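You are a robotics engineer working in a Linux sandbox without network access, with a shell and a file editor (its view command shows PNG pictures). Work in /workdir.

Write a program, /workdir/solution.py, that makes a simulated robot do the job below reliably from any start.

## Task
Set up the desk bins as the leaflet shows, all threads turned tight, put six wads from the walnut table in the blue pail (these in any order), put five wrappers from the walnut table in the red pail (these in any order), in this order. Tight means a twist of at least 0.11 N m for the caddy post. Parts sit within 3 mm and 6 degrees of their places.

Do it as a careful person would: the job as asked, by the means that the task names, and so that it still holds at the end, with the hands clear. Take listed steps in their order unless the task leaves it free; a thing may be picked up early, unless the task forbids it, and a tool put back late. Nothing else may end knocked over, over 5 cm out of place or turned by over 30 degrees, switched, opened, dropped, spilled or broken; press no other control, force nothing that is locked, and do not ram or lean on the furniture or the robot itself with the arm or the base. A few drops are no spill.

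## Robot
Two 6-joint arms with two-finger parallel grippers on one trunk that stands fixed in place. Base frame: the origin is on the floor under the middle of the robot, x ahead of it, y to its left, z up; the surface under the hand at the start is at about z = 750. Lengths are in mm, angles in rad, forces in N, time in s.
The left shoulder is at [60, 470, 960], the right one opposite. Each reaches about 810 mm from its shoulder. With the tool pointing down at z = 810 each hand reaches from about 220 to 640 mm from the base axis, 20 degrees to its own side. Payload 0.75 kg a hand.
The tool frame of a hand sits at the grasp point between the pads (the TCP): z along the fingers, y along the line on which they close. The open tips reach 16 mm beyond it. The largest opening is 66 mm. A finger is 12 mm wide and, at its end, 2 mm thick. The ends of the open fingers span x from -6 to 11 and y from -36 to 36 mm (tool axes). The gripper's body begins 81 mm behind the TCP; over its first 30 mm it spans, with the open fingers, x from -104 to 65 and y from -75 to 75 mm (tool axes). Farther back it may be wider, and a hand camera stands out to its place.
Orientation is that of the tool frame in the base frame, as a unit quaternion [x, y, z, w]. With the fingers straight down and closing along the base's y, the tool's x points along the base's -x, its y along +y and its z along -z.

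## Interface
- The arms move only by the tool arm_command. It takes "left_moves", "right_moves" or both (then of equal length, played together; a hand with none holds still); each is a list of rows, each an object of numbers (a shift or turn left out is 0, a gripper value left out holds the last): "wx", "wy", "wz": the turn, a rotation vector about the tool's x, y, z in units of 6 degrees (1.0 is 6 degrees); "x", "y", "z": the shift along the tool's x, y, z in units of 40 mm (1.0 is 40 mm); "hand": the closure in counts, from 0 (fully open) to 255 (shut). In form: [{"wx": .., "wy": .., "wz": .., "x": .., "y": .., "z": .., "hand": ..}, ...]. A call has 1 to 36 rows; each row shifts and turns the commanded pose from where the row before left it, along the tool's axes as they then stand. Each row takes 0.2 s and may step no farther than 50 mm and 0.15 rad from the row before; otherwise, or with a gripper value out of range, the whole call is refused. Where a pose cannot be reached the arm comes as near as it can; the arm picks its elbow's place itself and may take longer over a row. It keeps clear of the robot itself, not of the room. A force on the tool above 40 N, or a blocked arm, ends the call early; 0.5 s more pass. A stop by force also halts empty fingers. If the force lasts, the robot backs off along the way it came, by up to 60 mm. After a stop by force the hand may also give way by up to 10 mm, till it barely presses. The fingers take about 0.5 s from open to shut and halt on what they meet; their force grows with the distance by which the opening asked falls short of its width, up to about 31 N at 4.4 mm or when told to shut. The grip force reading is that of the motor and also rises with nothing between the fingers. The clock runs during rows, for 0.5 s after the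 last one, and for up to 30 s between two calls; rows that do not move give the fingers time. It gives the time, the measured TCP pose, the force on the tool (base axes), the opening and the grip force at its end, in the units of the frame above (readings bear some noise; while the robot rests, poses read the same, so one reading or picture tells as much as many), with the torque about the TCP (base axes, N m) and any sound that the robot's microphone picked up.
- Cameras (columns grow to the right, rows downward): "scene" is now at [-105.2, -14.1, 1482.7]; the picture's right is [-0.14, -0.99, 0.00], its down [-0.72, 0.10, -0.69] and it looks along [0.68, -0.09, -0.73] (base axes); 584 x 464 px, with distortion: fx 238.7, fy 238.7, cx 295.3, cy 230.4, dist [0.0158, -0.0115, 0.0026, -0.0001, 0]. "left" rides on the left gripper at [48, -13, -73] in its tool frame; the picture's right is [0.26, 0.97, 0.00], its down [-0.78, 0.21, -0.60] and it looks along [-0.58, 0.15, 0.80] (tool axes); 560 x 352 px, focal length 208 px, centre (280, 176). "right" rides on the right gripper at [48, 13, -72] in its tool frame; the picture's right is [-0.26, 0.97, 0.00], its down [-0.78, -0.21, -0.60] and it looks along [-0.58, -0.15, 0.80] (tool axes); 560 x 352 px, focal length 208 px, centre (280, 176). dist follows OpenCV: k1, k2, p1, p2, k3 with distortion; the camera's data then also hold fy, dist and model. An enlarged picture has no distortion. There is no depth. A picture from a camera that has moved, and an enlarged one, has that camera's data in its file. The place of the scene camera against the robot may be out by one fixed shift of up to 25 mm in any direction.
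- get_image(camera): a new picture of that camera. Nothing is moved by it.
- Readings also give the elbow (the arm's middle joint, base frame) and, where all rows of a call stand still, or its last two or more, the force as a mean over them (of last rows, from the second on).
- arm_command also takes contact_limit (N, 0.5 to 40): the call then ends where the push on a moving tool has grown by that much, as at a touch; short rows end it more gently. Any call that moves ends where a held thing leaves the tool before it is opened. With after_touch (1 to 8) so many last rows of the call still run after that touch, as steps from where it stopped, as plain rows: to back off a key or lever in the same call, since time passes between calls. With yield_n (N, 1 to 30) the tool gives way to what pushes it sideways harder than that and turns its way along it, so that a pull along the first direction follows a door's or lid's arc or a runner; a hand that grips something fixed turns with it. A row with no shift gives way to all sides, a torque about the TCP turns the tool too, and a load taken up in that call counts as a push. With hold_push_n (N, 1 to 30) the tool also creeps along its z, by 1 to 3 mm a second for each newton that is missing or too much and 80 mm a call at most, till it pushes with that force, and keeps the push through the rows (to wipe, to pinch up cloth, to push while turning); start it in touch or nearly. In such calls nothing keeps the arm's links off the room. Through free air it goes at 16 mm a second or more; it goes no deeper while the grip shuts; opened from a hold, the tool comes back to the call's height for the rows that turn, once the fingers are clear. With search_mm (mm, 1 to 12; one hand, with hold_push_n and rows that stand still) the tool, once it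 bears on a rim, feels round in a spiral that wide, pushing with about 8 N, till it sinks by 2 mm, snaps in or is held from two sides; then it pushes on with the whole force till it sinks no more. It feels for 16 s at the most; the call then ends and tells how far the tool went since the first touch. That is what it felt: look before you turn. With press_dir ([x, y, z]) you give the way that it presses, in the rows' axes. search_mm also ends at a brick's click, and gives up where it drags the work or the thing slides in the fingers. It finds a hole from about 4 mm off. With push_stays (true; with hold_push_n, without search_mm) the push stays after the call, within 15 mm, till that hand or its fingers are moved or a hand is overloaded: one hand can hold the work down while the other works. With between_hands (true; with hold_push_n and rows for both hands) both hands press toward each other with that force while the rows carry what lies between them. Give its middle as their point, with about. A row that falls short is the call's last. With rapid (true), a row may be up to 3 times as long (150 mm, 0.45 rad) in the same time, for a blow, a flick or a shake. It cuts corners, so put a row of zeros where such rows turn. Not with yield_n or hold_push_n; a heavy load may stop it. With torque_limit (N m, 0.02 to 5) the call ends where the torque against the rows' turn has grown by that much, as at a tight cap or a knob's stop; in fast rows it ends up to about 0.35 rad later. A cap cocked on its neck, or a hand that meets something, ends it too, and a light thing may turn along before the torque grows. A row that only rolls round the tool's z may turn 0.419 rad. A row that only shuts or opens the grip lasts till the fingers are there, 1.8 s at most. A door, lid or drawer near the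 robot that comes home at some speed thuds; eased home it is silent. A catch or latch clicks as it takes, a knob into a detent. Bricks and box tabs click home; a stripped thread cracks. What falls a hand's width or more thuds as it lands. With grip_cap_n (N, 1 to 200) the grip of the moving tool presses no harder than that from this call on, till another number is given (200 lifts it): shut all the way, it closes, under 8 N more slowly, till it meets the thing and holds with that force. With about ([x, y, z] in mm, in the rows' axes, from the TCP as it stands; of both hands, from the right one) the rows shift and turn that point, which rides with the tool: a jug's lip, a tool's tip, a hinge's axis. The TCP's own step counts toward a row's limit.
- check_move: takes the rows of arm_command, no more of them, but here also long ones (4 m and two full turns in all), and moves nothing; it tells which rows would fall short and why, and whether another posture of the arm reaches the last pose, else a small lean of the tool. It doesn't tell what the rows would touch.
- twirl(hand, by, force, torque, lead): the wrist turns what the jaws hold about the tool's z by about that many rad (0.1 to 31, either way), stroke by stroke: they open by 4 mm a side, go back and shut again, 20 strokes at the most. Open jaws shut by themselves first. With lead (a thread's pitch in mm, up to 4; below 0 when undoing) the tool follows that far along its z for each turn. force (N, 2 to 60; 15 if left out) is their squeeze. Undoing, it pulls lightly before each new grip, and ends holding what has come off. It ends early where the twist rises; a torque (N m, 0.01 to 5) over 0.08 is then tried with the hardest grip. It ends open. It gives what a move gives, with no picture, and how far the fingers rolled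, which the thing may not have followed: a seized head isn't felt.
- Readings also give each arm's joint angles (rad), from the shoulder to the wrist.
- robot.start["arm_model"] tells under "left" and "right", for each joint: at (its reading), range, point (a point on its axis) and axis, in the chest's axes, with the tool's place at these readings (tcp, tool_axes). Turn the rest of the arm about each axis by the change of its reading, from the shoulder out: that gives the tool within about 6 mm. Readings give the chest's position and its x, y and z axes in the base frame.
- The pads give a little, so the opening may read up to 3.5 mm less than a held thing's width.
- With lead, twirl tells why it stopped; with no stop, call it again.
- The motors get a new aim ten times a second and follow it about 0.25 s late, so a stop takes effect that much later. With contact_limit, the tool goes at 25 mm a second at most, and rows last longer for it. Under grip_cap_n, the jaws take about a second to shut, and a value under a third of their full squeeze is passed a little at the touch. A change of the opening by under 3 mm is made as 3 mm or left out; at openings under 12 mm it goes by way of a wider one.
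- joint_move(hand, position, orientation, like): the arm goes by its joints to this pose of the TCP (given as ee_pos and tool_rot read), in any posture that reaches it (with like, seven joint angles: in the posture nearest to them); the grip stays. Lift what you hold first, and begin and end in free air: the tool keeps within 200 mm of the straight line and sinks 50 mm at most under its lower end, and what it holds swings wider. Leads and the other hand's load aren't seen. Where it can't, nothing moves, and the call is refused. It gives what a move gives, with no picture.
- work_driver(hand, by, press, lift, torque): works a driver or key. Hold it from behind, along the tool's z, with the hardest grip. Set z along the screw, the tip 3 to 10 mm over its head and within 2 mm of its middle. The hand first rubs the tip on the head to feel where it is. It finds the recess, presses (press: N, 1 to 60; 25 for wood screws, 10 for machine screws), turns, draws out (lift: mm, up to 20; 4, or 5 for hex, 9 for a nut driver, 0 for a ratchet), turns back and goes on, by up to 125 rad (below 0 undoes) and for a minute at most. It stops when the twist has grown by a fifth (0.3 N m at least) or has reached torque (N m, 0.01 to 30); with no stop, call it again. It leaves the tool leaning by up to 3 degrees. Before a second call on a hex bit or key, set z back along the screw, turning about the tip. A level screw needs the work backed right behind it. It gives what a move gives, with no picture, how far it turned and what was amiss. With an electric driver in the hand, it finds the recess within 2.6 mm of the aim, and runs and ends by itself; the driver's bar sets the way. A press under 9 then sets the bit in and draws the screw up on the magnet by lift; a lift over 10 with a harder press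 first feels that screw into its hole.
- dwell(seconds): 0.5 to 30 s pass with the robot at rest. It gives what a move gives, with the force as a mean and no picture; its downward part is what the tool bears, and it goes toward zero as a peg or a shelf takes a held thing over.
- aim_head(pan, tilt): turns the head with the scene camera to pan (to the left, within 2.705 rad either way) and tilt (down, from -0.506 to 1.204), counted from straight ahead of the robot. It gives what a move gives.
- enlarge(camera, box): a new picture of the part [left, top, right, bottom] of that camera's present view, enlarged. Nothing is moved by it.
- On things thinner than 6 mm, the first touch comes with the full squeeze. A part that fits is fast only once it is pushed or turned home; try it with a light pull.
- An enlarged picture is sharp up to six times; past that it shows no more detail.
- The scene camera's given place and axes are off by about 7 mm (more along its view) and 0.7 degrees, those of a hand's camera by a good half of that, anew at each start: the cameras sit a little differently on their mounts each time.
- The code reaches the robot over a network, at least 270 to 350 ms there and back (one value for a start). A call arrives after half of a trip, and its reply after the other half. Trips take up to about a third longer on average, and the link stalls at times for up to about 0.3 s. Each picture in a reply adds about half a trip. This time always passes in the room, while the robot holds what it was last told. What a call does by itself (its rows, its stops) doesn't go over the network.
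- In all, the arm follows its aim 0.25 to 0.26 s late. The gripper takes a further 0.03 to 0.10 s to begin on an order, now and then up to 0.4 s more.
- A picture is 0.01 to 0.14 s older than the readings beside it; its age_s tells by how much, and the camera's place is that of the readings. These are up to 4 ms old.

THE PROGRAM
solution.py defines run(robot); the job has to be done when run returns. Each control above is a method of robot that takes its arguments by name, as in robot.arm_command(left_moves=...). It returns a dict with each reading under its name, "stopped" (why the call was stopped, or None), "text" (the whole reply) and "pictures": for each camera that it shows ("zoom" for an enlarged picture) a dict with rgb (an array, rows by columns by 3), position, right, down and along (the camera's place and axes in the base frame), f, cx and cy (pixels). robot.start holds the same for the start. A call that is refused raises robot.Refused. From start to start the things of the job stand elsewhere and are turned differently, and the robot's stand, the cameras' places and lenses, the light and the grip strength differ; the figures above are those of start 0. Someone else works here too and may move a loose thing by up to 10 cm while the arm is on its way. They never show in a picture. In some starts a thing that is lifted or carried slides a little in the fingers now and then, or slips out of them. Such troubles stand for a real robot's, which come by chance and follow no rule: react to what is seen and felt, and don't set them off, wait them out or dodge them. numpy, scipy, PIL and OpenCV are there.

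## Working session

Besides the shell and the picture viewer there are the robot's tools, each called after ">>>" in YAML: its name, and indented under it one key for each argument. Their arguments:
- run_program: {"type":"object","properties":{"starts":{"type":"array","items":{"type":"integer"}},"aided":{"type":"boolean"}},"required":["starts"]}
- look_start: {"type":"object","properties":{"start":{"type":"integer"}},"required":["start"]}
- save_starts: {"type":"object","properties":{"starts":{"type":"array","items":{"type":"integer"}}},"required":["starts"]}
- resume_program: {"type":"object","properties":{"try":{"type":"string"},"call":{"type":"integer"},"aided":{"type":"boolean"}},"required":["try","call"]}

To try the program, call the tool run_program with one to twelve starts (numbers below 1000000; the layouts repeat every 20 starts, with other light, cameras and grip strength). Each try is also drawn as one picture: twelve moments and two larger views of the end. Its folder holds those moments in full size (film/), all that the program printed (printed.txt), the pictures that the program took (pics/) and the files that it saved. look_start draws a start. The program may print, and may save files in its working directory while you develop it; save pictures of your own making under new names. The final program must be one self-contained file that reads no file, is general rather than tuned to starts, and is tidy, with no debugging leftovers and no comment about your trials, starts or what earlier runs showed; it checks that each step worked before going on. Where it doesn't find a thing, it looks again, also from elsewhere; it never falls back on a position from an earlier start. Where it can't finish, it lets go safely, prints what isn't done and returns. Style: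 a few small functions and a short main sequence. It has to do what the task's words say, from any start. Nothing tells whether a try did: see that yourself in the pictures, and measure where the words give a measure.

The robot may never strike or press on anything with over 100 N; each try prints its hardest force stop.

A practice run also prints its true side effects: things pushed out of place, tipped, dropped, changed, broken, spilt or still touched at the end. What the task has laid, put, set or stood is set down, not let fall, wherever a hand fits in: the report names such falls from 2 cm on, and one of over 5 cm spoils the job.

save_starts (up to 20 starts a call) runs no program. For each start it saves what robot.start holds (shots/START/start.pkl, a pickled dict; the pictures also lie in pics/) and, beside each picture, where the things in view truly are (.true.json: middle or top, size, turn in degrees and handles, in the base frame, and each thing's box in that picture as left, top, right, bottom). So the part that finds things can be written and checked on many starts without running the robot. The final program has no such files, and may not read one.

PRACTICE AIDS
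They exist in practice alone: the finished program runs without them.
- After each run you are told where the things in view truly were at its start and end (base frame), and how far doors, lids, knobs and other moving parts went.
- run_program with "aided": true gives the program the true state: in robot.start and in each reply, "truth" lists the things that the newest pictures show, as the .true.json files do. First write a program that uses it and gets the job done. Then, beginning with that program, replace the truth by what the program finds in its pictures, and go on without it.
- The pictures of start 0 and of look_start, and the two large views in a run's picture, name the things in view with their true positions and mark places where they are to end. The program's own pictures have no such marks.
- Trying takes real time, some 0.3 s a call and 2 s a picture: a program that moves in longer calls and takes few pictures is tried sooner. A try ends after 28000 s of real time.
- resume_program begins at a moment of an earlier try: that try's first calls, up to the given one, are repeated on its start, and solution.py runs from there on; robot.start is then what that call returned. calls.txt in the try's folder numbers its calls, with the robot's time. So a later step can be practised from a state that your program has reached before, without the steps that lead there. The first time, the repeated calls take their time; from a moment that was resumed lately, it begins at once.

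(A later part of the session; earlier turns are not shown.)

View /tmp/m.png

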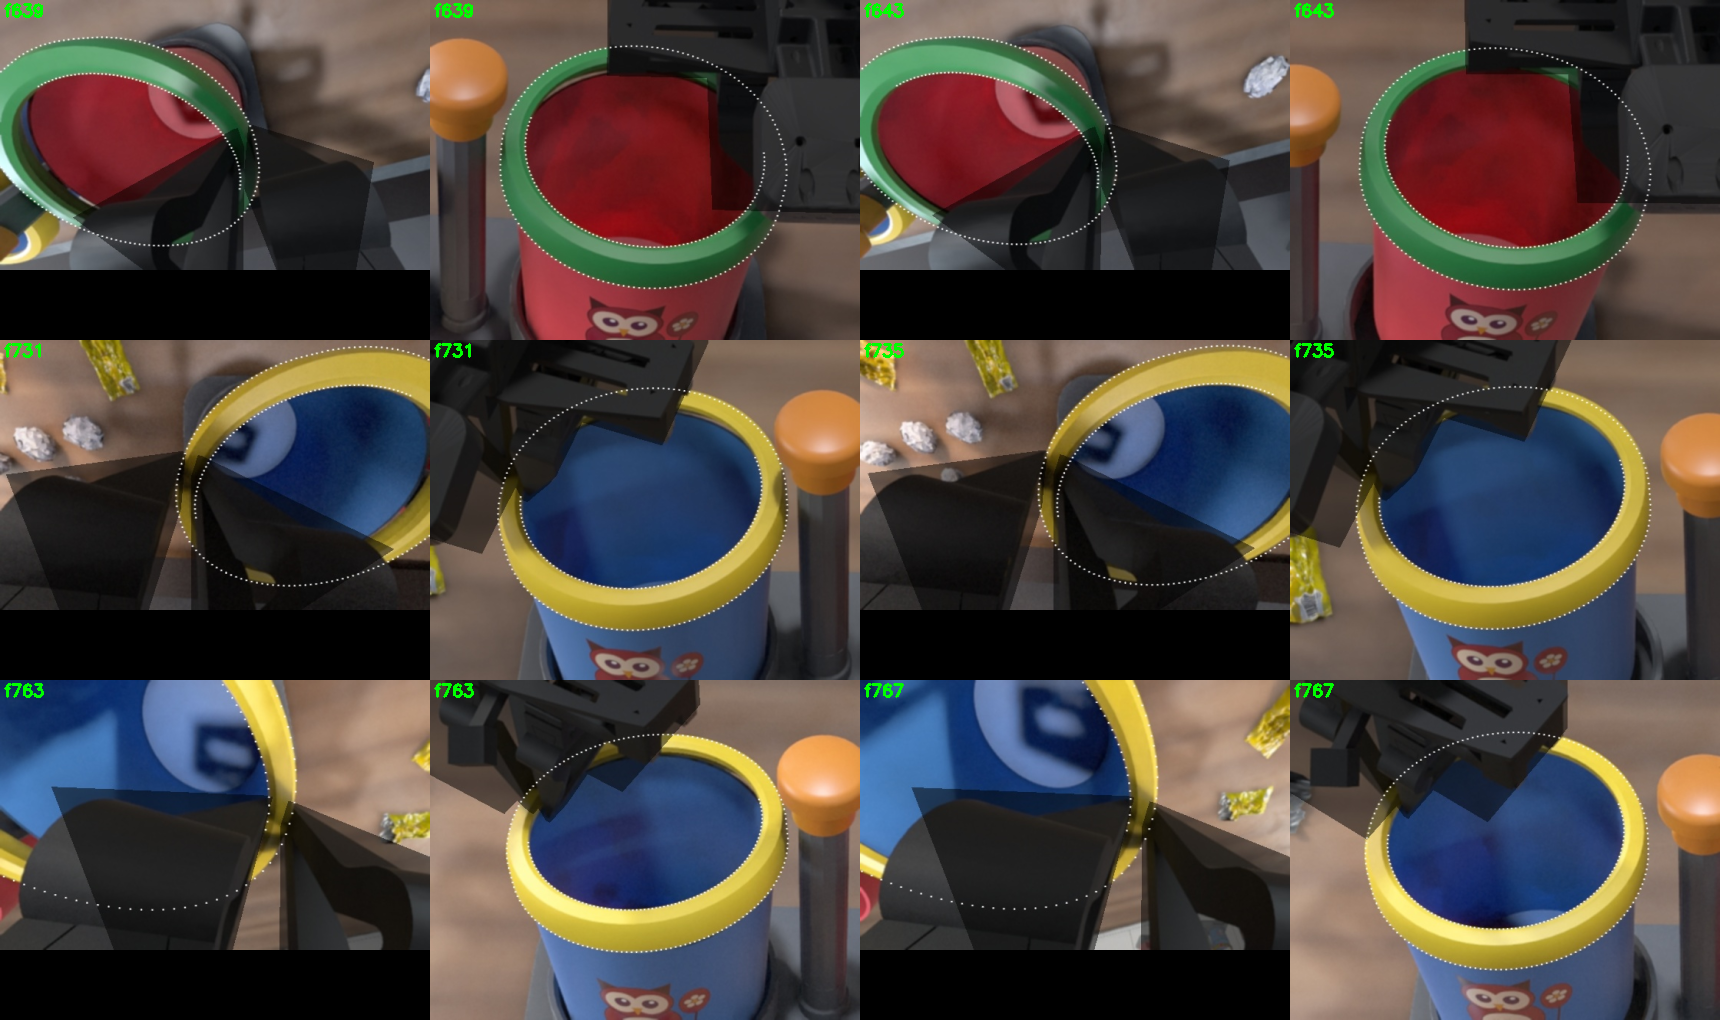

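```bash
cd /workdir && wc -l src/* && cat src/10_geometry* src/20_shapes* src/30_vision*
```

```text
  103 src/10_geometry.py
  134 src/20_shapes.py
  302 src/30_vision.py
  264 src/40_arm.py
  138 src/50_bench.py
  185 src/60_routes.py
  342 src/70_handling.py
   49 src/72_raking.py
   84 src/75_caddy.py
  287 src/80_steps.py
  102 src/85_litter.py
   77 src/90_main.py
 2067 total
"""Assembles the desk bins after their leaflet, then sorts the litter into them.

Lengths are in mm and angles in rad. Poses are 4x4 matrices in the base frame, with the table at
z = TABLE. The scene camera and both arms are first calibrated on the caddy, whose shape is known.
"""
import contextlib
import itertools
from dataclasses import dataclass, replace

import cv2
import numpy as np
from scipy.optimize import least_squares
from scipy.spatial.transform import Rotation

TABLE = 750.0
DEG = np.pi / 180
X, Y, Z = 0, 1, 2
inverse = np.linalg.inv


class Trouble(Exception):
    """A step has not worked."""


# ---------------------------------------------------------------- geometry

def unit(vectors):
    return vectors / (np.linalg.norm(vectors, axis=-1, keepdims=True) + 1e-12)


def wrap(angle):
    return (angle + np.pi) % (2 * np.pi) - np.pi


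def slide(x=0.0, y=0.0, z=0.0):
    """A shift; arrays give a stack of poses."""
    shift = np.stack(np.broadcast_arrays(x, y, z), -1)
    pose = np.tile(np.eye(4), shift.shape[:-1] + (1, 1))
    pose[..., :3, 3] = shift
    return pose


def spin(axis, angle):
    """A turn about X, Y or Z; an array gives a stack of poses."""
    i, j = (axis + 1) % 3, (axis + 2) % 3
    pose = np.tile(np.eye(4), np.shape(angle) + (1, 1))
    pose[..., i, i] = pose[..., j, j] = np.cos(angle)
    pose[..., j, i] = np.sin(angle)
    pose[..., i, j] = -np.sin(angle)
    return pose


def frame(origin, axes):
    pose = slide(*origin)
    pose[:3, :3] = Rotation.from_matrix(axes).as_matrix()
    return pose


def nudged(pose, change):
    """The pose shifted by change[:3] and turned about its origin by the rotation vector change[3:]."""
    return frame(pose[:3, 3] + change[:3], Rotation.from_rotvec(change[3:]).as_matrix() @ pose[:3, :3])


def change_between(start, end):
    turn = Rotation.from_matrix(end[..., :3, :3] @ np.swapaxes(start[..., :3, :3], -1, -2))
    return np.concatenate([end[..., :3, 3] - start[..., :3, 3], turn.as_rotvec()], -1)


def apply(pose, points):
    return np.asarray(points, float) @ np.swapaxes(pose[..., :3, :3], -1, -2) + (
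        pose[:3, 3] if pose.ndim == 2 else pose[..., None, :3, 3])


def on_table(x, y, yaw=0.0, lift=0.0):
    return slide(x, y, TABLE + lift) @ spin(Z, yaw)


def yaw_of(pose):
    return np.arctan2(pose[1, 0], pose[0, 0])


def tilt_of(pose):
    return np.arccos(np.clip(pose[2, 2], -1, 1))


def distance(a, b):
    return np.linalg.norm(a[..., :2, 3] - b[..., :2, 3], axis=-1)


def circle(radius, z, x=0.0, y=0.0, count=72):
    angle = np.linspace(0, 2 * np.pi, count, endpoint=False)
    return np.stack([x + radius * np.cos(angle), y + radius * np.sin(angle), np.full(count, z)], 1)


def lathe(*profile, x=0.0, y=0.0):
    return np.vstack([circle(radius, z, x, y) for radius, z in profile])


def block(*axes):
    """All points that take one value from each axis."""
    return np.array(list(itertools.product(*axes)), float)


# ---------------------------------------------------------------- the parts of the kit

@dataclass(eq=False)
class Piece:
    """A convex piece of one colour, given by its corners.

    A flat piece with a window shows within that window, where no later piece hides it.
    The colour 'lit' stands for a grey top that is lighter than the wall below its edge;
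    a 'cover' hides what is behind it, but its own outline is not relied on.
    """
    colour: str
    corners: np.ndarray
    window: np.ndarray = None
    hole: bool = False

    def moved(self, pose):
        return replace(self, corners=apply(pose, self.corners), window=None if self.window is None else apply(pose, self.window))

    def above(self, level):
        return np.maximum(self.corners, [-np.inf, -np.inf, level])


@dataclass(eq=False)
class Part:
    """Its frame lies in the middle of its foot, with z up and -y to its front.

    Tubes (x, y, middle radius, half thickness, bottom, top) are the room that a hand has to leave it.
    The lowest mm of it, up to sunk, may be hidden by what it stands in.
    """
    name: str
    pieces: list
    tubes: list
    radius: float
    height: float
    sunk: float = 0.0
    yaws: tuple = (0.0,)

    @property
    def colour(self):
        return self.pieces[0].colour

    @property
    def corners(self):
        return np.vstack([piece.corners for piece in self.pieces])

    @property
    def round(self):
        return all(x == y == 0 for x, y, *_ in self.tubes)


WELL_X, WELL_Y, WELL_TOP, SLOT_Y, SLOT_TOP, PLATE = 80.0, 14.0, 30.0, -60.5, 21.7, 8.0


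def in_any_colour(part):
    return replace(part, pieces=[replace(piece, colour='any') if piece.window is None else piece for piece in part.pieces])


def with_lit_top(corners):
    return [Piece('grey', corners), Piece('lit', corners[corners[:, 2] == corners[:, 2].max()], window=corners)]


def caddy_pieces():
    pieces = with_lit_top(np.vstack([lathe((14.8, 0), (14.8, PLATE), x=x, y=y) for x in (-135, 135) for y in (-58.8, 58.8)]))
    for x in (-WELL_X, WELL_X):
        pieces += with_lit_top(block((x - 40, x + 40), (SLOT_Y - 7.5, SLOT_Y + 7.5), (PLATE, SLOT_TOP)))
    for colour, x in (('blue', -WELL_X), ('red', WELL_X)):
        pieces += with_lit_top(lathe((56.8, PLATE), (56.8, WELL_TOP), x=x, y=WELL_Y))
        pieces.append(Piece(colour, circle(30, PLATE + 0.4, x, WELL_Y), window=circle(51, WELL_TOP, x, WELL_Y)))
    return pieces


def caddy_tubes():
    tubes = [(x, y, 0, 42, 0, PLATE) for x in (-112, -56, 0, 56, 112) for y in (-36, 36)] + [(0, WELL_Y, 0, 5, 0, 30)]
    for x in (-WELL_X, WELL_X):
        tubes += [(x, WELL_Y, 54.5, 2.5, 0, 30)] + [(x + along, SLOT_Y, 0, 8, 0, 22) for along in (-33, -16, 0, 16, 33)]
    return tubes


def pail(colour):
    tubes = [(0, 0, 50.5, 2, 0, 45), (0, 0, 53.5, 2, 45, 85), (0, 0, 56.2, 1.8, 85, 120)]
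    return Part(f'{colour} pail', [Piece(colour, lathe((46, 0), (49, 2.7), (58, 120)))], tubes, 58, 120)


def ring(colour):
    pieces = [Piece(colour, lathe((62.8, 0), (62.8, 10.3), (61, 15.5))),
              Piece(colour, circle(52.4, 15), window=circle(58, 0), hole=True)]
    return Part(f'{colour} ring', pieces, [(0, 0, 57.7, 5.3, 0, 16)], 63, 16)


def sign(colour):
    return Part(f'{colour} sign', [Piece(colour, block((-34.8, 34.8), (-2, 2), (0, 41.8)))],
                [(x, 0, 0, 2, 0, 42) for x in np.linspace(-33, 33, 9)], 35, 42, 22, tuple(np.arange(-180, 0, 10) * DEG))


def scrap(name):
    """A piece of litter; its x is its long way."""
    length, width, height = (45, 36, 26) if name == 'wad' else (66, 40, 20)
    tubes = [(x * (length - width) / 2, 0, 0, width / 2, 0, height) for x in (-1, 1)]
    corners = block((-length / 2, length / 2), (-width / 2, width / 2), (0, height))
    return Part(name, [Piece('any', corners)], tubes, length / 2 + 3, height)


CADDY = Part('caddy', caddy_pieces(), caddy_tubes(), 165, 30, PLATE - 0.5)
POST = Part('post', [Piece('grey', lathe((10.9, 0), (10.9, 139))), Piece('grey', lathe((6, 139), (6, 151)))],
            [(0, 0, 0, 11.5, 0, 152)], 12, 152, 50)
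KNOB = Part('knob', [Piece('orange', lathe((20, 18), (20, 27), (19, 29.3), (14, 32), (4, 34))),
                     Piece('orange', lathe((14, 0), (14, 18)))], [(0, 0, 0, 14, 0, 18), (0, 0, 0, 20, 18, 34)], 20, 34)
BLUE_PAIL, RED_PAIL = pail('blue'), pail('red')
YELLOW_RING, GREEN_RING = ring('yellow'), ring('green')
RING_OF = {BLUE_PAIL: YELLOW_RING, RED_PAIL: GREEN_RING}
BLUE_SIGN, RED_SIGN = SIGNS = sign('blue'), sign('red')
RACK = Part('rack', [Piece('any', block((-52, 52), (-52, 58), (0, 29)))],
            [(x, y, 0, 30, 0, 29) for x in (-24, 24) for y in (-24, 28)], 75, 29)
RACK_FLOOR = 8.0
OWL = ((-5, 52, 13, 11, 1), (-13.3, 74.5, 9, 9.5, 1), (0.8, 74.5, 9, 9.5, 1),  # belly and eyes: degrees from the pail's front,
       (-13, 75, 4, 4.5, 0.4), (0.2, 75, 4, 4.5, 0.4))  # height, half width, half height, paleness
SEATS = {POST: slide(0, WELL_Y, 16), KNOB: slide(0, WELL_Y, 156),
         BLUE_PAIL: slide(-WELL_X, WELL_Y, PLATE), RED_PAIL: slide(WELL_X, WELL_Y, PLATE),
         YELLOW_RING: slide(-WELL_X, WELL_Y, 116), GREEN_RING: slide(WELL_X, WELL_Y, 116),
         BLUE_SIGN: slide(-WELL_X, SLOT_Y, PLATE), RED_SIGN: slide(WELL_X, SLOT_Y, PLATE)}


def hidden_foot(part):
    """How much of a part's foot may be hidden when it is in its seat."""
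    return max(WELL_TOP - SEATS[part][2, 3], 0)


def assembly(mounted):
    """The caddy and the parts on it as one shape; those that have play in their seats only cover it."""
    pieces = [Piece(piece.colour if part in (POST, KNOB) else 'cover', apply(SEATS[part], piece.corners))
              for part in SEATS if part in mounted for piece in part.pieces if not piece.hole]
    return replace(CADDY, pieces=CADDY.pieces + pieces)


# ---------------------------------------------------------------- seeing

HUES = {'red': (-5, 14, 0.42), 'orange': (25, 11, 0.58), 'yellow': (54, 16, 0.35),
        'green': (130, 35, 0.25), 'blue': (217, 18, 0.45)}  # hue, its spread, least saturation
ON_TABLE = np.array([30, 30, 0.01, 1e-5, 1e-5, 0.3])  # how far a pose may differ from its guess
STANDING = np.array([30, 30, 3, 1e-5, 1e-5, 0.3])
AHEAD = np.array([5, 0.01, 0.01, 1e-5, 1e-5, 1e-5])
FREE = np.array([30, 30, 30, 0.3, 0.3, 0.3])


class View:
    """A picture and the pose of its camera; hidden marks the pixels that show the robot's fingers."""

    def __init__(self, picture, pose):
        self.rgb = cv2.GaussianBlur(picture['rgb'].astype(np.float32), (0, 0), 0.9)
        self.hsv = cv2.cvtColor(self.rgb, cv2.COLOR_RGB2HSV)
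        self.f, self.centre, self.pose = picture['f'], np.array([picture['cx'], picture['cy']]) - 0.5, pose
        self.hidden = np.zeros(self.rgb.shape[:2], np.uint8)
        self.masks = {}

    def project(self, points):
        local = (points - self.pose[:3, 3]) @ self.pose[:3, :3]
        return self.centre + self.f * local[..., :2] / np.maximum(local[..., 2:], 5)

    def at_height(self, pixels, z):
        ray = np.insert((np.asarray(pixels) - self.centre) / self.f, 2, 1, axis=-1) @ self.pose[:3, :3].T
        return self.pose[:3, 3] + ray * (z - self.pose[2, 3]) / np.minimum(ray[..., 2:], -0.05)

    def scale(self, points):
        """Pixels to the mm."""
        return self.f / np.maximum((points - self.pose[:3, 3]) @ self.pose[:3, 2], 5)

    def mask(self, colour):
        if colour not in self.masks:
            hue, saturation, value = cv2.split(self.hsv)
            if colour == 'any':
                mask = value >= 0
            elif colour in ('grey', 'lit'):  # no warmer than the robot's own black
                warmth = (self.rgb[..., 0] - self.rgb[..., 2] - 1) / (value + 0.01)
                mask = (saturation < 0.42) & (warmth < np.clip(np.median(np.r_[warmth[self.hidden > 0], 0]), 0.08, 0.3))
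            else:
                middle, spread, least = HUES[colour]
                mask = (abs((hue - middle + 180) % 360 - 180) < spread) & (saturation > least) & (value > 14)
            self.masks[colour] = (mask & (self.hidden == 0)).astype(np.uint8)
        return self.masks[colour]

    def cover(self, points, image=None, value=1):
        """Paints the convex hull of the points."""
        image = np.zeros_like(self.hidden) if image is None else image
        hull = cv2.convexHull(np.clip(self.project(points) * 16, -1e6, 1e6).round().astype(np.int32))
        return cv2.fillConvexPoly(image, hull, value, shift=4)

    def silhouette(self, part, pose, colour=None, above=0):
        image = np.zeros_like(self.hidden)
        for piece in (piece for piece in part.pieces if piece.colour != 'lit'):
            area = self.cover(apply(pose, piece.above(above)))
            if piece.window is not None:
                area &= self.cover(apply(pose, piece.window))
            image[area > 0] = not piece.hole and colour in (None, piece.colour)
        return image


def sample(image, pixels, outside=0):
    pixels = pixels.astype(np.float32)
    return cv2.remap(image, pixels[..., 0], pixels[..., 1], cv2.INTER_LINEAR, borderValue=outside)


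def depth_in(hull, pixels):
    """How far the pixels lie inside a convex polygon."""
    along = unit(np.roll(hull, -1, 0) - hull)
    inward = np.stack([-along[:, 1], along[:, 0]], 1)
    return (pixels @ inward.T - (hull * inward).sum(1)).min(1)


def hull_of(view, points):
    pixels = view.project(points)
    order = cv2.convexHull(pixels.astype(np.float32), returnPoints=False)[:, 0]
    return order, pixels[order]


def outline(view, part, pose):
    """For each piece: its colour, the points on its visible outline and their outward normals in the picture."""
    hulls = {piece: hull_of(view, apply(pose, piece.corners)) for piece in part.pieces}
    for index, (piece, (order, hull)) in enumerate(hulls.items()):
        steps = np.roll(hull, -1, 0) - hull
        ends = np.cumsum(np.linalg.norm(steps, axis=1))
        places = np.interp(np.linspace(0, ends[-1], int(np.clip(ends[-1] / 5, 24, 160)), endpoint=False),
                           np.r_[0, ends], np.arange(len(ends) + 1))
        side = places.astype(int)
        corners = piece.corners[order]
        points = corners[side] + (np.roll(corners, -1, 0) - corners)[side] * (places - side)[:, None]
        normals = unit(np.stack([steps[side, 1], -steps[side, 0]], 1))
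        pixels = view.project(apply(pose, points))
        seen = points[:, 2] >= part.sunk
        if piece.window is None:
            covers = [cover for other, (_, cover) in hulls.items() if other is not piece and other.window is None]
        else:
            seen &= depth_in(hull_of(view, apply(pose, piece.window))[1], pixels) > 2
            covers = [hull_of(view, apply(pose, other.above(points[0, 2])))[1] for other in part.pieces[index:]
                      if other.window is None and other.corners[:, 2].max() > points[0, 2] + 1]
        for cover in covers:
            seen &= depth_in(cover, pixels) < -1
        if seen.any() and piece.colour != 'cover':
            yield piece.colour, points[seen], normals[seen] * (-1 if piece.hole else 1)


def find_edges(view, colour, pixels, normals, reach):
    """Seeks the edge of a colour along each normal; gives where it is, whether it was found, and whether it is in view."""
    offsets = np.arange(-reach - 3, reach + 3.1, 0.5)
    line = pixels[:, None] + normals[:, None] * offsets[:, None]
    across = 1.5 * np.stack([-normals[:, 1], normals[:, 0]], 1)[:, None]
    rgb = sum(sample(view.rgb, line + k * across) for k in (-1, 0, 1)) / 3
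    steps, inside = rgb[:, 5:-7] - rgb[:, 7:-5], sample(view.mask(colour).astype(np.float32), line)
    slope = steps.mean(2) if colour == 'lit' else np.linalg.norm(steps, axis=2)
    apart = 1 if colour == 'lit' else 1 - 0.8 * inside[:, 12:]
    free = sample((view.hidden == 0).astype(np.float32), line) > 0.99
    free = free[:, :-12] & free[:, 12:] & free[:, 6:-6]
    offsets = offsets[6:-6]
    score = slope * inside[:, :-12] * apart * free * np.exp(-0.5 * (offsets / reach) ** 2)
    score = score[:, 1:-1] * (slope[:, 1:-1] >= np.maximum(slope[:, :-2], slope[:, 2:]))
    best, rows = score.argmax(1) + 1, np.arange(len(pixels))
    before, peak, after = (slope[rows, best + k] for k in (-1, 0, 1))
    offset = offsets[best] + 0.25 * (before - after) / np.minimum(before - 2 * peak + after, -1e-6)
    return pixels + normals * offset[:, None], score.max(1) > 0.5, free[:, len(offsets) // 2]


def fit(sights, guess, spread, reaches=(7, 4, 2, 1.2), edges=outline):
    """Draws the outline of a shape onto the edges in the pictures; sights are pairs of a view and the shape.

    Gives the pose and the share of the visible outline that lies on an edge.
    """
    pose, share = guess, 0.0
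    if getattr(sights[0][1], 'round', False):
        spread = np.r_[spread[:5], 1e-5]
    for reach in reaches:
        matches, in_view = [], 0
        for view, shape in sights:
            for colour, points, normals in edges(view, shape, pose):
                placed = apply(pose, points)
                span = float(np.clip(reach * np.median(view.scale(placed)), 2, 40))
                targets, found, free = find_edges(view, colour, view.project(placed), normals, span)
                matches.append((view, points[found], normals[found], targets[found], span))
                in_view += free.sum()
        for _ in range(4):
            normal, gradient, close = np.diag(spread ** -2.0), change_between(pose, guess) / spread ** 2, 0
            for view, points, normals, targets, span in matches:
                placed = apply(pose, points)
                pixels, scale = view.project(placed), view.scale(placed)
                miss = ((targets - pixels) * normals).sum(1)
                outward = -((pixels - view.centre) * normals).sum(1) / view.f
                pull = np.column_stack([normals, outward]) @ view.pose[:3, :3].T * scale[:, None]
                rows = np.hstack([pull, np.cross(placed - pose[:3, 3], pull)])
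                weight = 0.3 / (1 + (miss / max(0.7, span / 4)) ** 2)
                normal += rows.T @ (rows * weight[:, None])
                gradient += rows.T @ (weight * miss)
                close += (abs(miss) < np.maximum(1.2, 0.7 * scale)).sum()
            pose = nudged(pose, np.linalg.solve(normal, gradient))
            share = close / max(in_view, 30)
    return pose, share


def best_shift(view, part, pose, slack):
    """Slides the part's silhouette over the mask of its colour; gives the best score and the pose there."""
    middle = apply(pose, [0, 0, part.height / 2])
    margin = int(np.clip(5 * view.scale(middle), 2, 12))
    shape, whole = view.silhouette(part, pose, part.colour, part.sunk), view.silhouette(part, pose, part.colour)
    around = cv2.dilate(shape, np.ones((2 * margin + 1,) * 2, np.uint8))
    if shape.sum() < 20:
        return -1.0, pose
    x, y, width, height = cv2.boundingRect(around)
    around &= 1 - whole
    template = (shape / shape.sum() - 0.7 * around / max(around.sum(), 1))[y:y + height, x:x + width]
    pad = int(slack * view.scale(middle)) + 1
    mask = np.pad(view.mask(part.colour), pad)[y:y + height + 2 * pad, x:x + width + 2 * pad]
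    scores = cv2.matchTemplate(mask.astype(np.float32), template.astype(np.float32), cv2.TM_CCORR)
    _, score, _, peak = cv2.minMaxLoc(scores)
    moved = view.at_height(view.project(middle) + np.array(peak) - pad, middle[2])
    return score, slide(*(moved - middle)) @ pose


def blobs(view, mask, z, least_area):
    """The middles, at height z, of the mask's patches that are at least so large (mm^2)."""
    _, _, stats, middles = cv2.connectedComponentsWithStats(mask)
    points = view.at_height(middles[1:], z)
    return points[stats[1:, cv2.CC_STAT_AREA] > least_area * view.scale(points) ** 2]


def search(view, part, guesses, slack):
    """The best match of a part near any of the guessed poses, and its score."""
    score, pose = max((best_shift(view, part, guess, slack) for guess in guesses), key=lambda found: found[0], default=(-1, None))
    return (score, pose) if pose is None else best_shift(view, part, pose, 15)


def match(view, part, guess):
    """The pose of a part that is at the guess or near it; else None."""
    pose, share = fit([(view, part)], guess, ON_TABLE)
    if share < 0.6:
        fits = [fit([(view, part)], start, STANDING) for start in (guess, search(view, part, [guess], 35)[1])]
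        pose, share = max(fits, key=lambda found: found[1])
    return pose if share > 0.5 else None


def find_owl(view, pose):
    """The pose of a pail with the yaw that its owl shows; None where the owl does not face the camera."""
    facing = on_table(*pose[:2, 3], np.arctan2(*(view.pose - pose)[1::-1, 3]) + np.pi / 2, pose[2, 3] - TABLE)
    degrees, z = np.meshgrid(np.arange(-75, 75.1, 0.5), np.arange(36, 92.0))
    wall = (48.8 + 0.077 * z)[..., None] * np.stack([np.sin(degrees * DEG), -np.cos(degrees * DEG), 0 * z], -1)
    rgb = sample(view.rgb, view.project(apply(facing, wall + z[..., None] * [0, 0, 1]))) + 1
    pattern = np.zeros(z.shape, np.float32)
    for middle, height, half_width, half_height, pale in OWL:
        pattern[np.hypot((degrees - middle) / half_width, (z - height) / half_height) < 1] = pale
    pattern = cv2.GaussianBlur(pattern, (0, 0), 1.5)[:, abs(degrees[0] + 5) < 18.1]
    scores = cv2.matchTemplate(rgb.min(2) / rgb.max(2), pattern, cv2.TM_CCOEFF_NORMED)[0]
    return facing @ spin(Z, (degrees[0, scores.argmax()] + 23) * DEG) if scores.max() > 0.6 else None


def stitch(tiles):
    """One picture from enlarged pictures that share a camera."""
    f = tiles[0]['f']
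    corners = np.array([(np.array(corner) - [tile['cx'], tile['cy']]) * f / tile['f']
                        for tile in tiles for corner in ((0, 0), tile['rgb'].shape[1::-1])])
    cx, cy = -corners.min(0)
    rgb = np.zeros((*np.ptp(corners, axis=0).astype(int)[::-1], 3), np.uint8)
    for tile in tiles:
        k = f / tile['f']
        warp = np.array([[k, 0, cx - 0.5 - k * (tile['cx'] - 0.5)], [0, k, cy - 0.5 - k * (tile['cy'] - 0.5)]])
        cv2.warpAffine(tile['rgb'], warp, rgb.shape[1::-1], rgb, borderMode=cv2.BORDER_TRANSPARENT)
    return dict(tiles[0], rgb=rgb, cx=cx, cy=cy)


def disc(diameter):
    return cv2.getStructuringElement(cv2.MORPH_ELLIPSE, (int(diameter) | 1,) * 2)


class TableMap:
    """A view redrawn as from straight above, at the height of the litter, without the parts that are known."""

    def __init__(self, view, xs, ys, known, whole_table=False):
        self.eye, self.cell = view.pose[:3, 3], 1.5 if whole_table else 0.5
        grid = np.meshgrid(np.arange(*xs, self.cell), np.arange(*ys, self.cell), [TABLE + 12], indexing='ij')
        self.points = np.stack(grid, -1)[:, :, 0]
        pixels = view.project(self.points)
        blur = 0.4 * self.cell * view.scale(self.points.mean((0, 1)))
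        colour = np.log((8 if whole_table else 30) + sample(cv2.GaussianBlur(view.rgb, (0, 0), blur) if blur > 0.8 else view.rgb, pixels))
        covered = view.hidden | (view.hsv[..., 2] < 0.5)
        for part, pose in known.items():
            covered |= view.silhouette(part, pose)
        self.open = 1 - cv2.dilate(sample(covered, pixels, 1), self.disc(13 if whole_table else 7))
        if whole_table:
            self.open &= self.between_edges(colour)
        self.light = colour.mean(2)
        grain = abs(self.light - cv2.GaussianBlur(self.light, (0, 0), 2.5))
        self.rough = (cv2.GaussianBlur(grain, (0, 0), 2) > (0.04 if whole_table else 0.025)) & self.open
        self.yellow = sample(view.mask('yellow'), pixels)
        self.bare = self.open & (1 - cv2.morphologyEx(self.rough, cv2.MORPH_OPEN, self.disc(10)))

    def disc(self, diameter):
        return disc(diameter / self.cell)

    def between_edges(self, colour):
        """Marks the columns between the table's left and right edge."""
        ys = self.points[0, :, 1]
        steps = np.linalg.norm(np.roll(colour, 4, 1) - np.roll(colour, -4, 1), axis=2)
        edges = ys[np.ma.median(np.ma.array(steps, mask=self.open == 0), axis=0).filled(1) > 0.13]
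        return (ys > max(edges[edges < -430], default=-np.inf)) & (ys < min(edges[edges > 430], default=np.inf))

    def leaflet(self):
        """Points on the largest patterned thing at the back of the table."""
        behind = (self.points[..., 0] > 640) & (abs(self.points[..., 1]) < 470)
        _, labels, stats, _ = cv2.connectedComponentsWithStats(self.rough & behind)
        cells = labels == 1 + np.argmax(np.r_[stats[1:, cv2.CC_STAT_AREA], 0])
        return self.points[cells & (cells.sum() > 2500)][:, :2]

    def litter(self):
        """The kind and pose of each crumpled thing."""
        solid = cv2.morphologyEx(self.rough | self.yellow & self.open, cv2.MORPH_CLOSE, self.disc(8))
        count, labels = cv2.connectedComponents(cv2.morphologyEx(solid, cv2.MORPH_OPEN, self.disc(19)))
        for label in range(1, count):
            patch = labels == label
            around = self.light[(cv2.dilate(patch.astype(np.uint8), self.disc(22)) > patch) & (self.open > 0)]
            for cells in self.split(np.argwhere(patch)):
                points, yellow, light = (layer[tuple(cells.T)] for layer in (self.points, self.yellow, self.light))
                middle = points.mean(0)
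                smear = 5 * (middle - self.eye)[:2] / (middle - self.eye)[2]
                sizes, axes = np.linalg.eigh(np.cov(points[:, :2].T) - np.outer(smear, smear))
                pale = len(around) and np.percentile(light, 85) > np.median(around) + 0.05
                if len(cells) * self.cell ** 2 > 600 and sizes[1] < 28 ** 2 and (pale or yellow.mean() > 0.22):
                    yield 'wrapper' if yellow.mean() > 0.22 else 'wad', on_table(*middle[:2], np.arctan2(axes[1, 1], axes[0, 1]))

    def split(self, cells):
        """Parts a patch that is as large as two or three things."""
        count = int(len(cells) * self.cell ** 2 / 2400 + 0.4)
        if not 2 <= count <= 4:
            return [cells]
        labels = cv2.kmeans(cells.astype(np.float32), count, None, (cv2.TERM_CRITERIA_MAX_ITER, 20, 0), 3, cv2.KMEANS_PP_CENTERS)[1]
        return [cells[labels[:, 0] == k] for k in range(count)]

    def bare_spots(self, radius):
        """Places with nothing but table for that far round."""
        room = cv2.distanceTransform(np.pad(self.bare.astype(np.uint8), 1), cv2.DIST_L2, 5)[1:-1, 1:-1] * self.cell
        return self.points[::14, ::14][room[::14, ::14] > radius][:, :2]
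```

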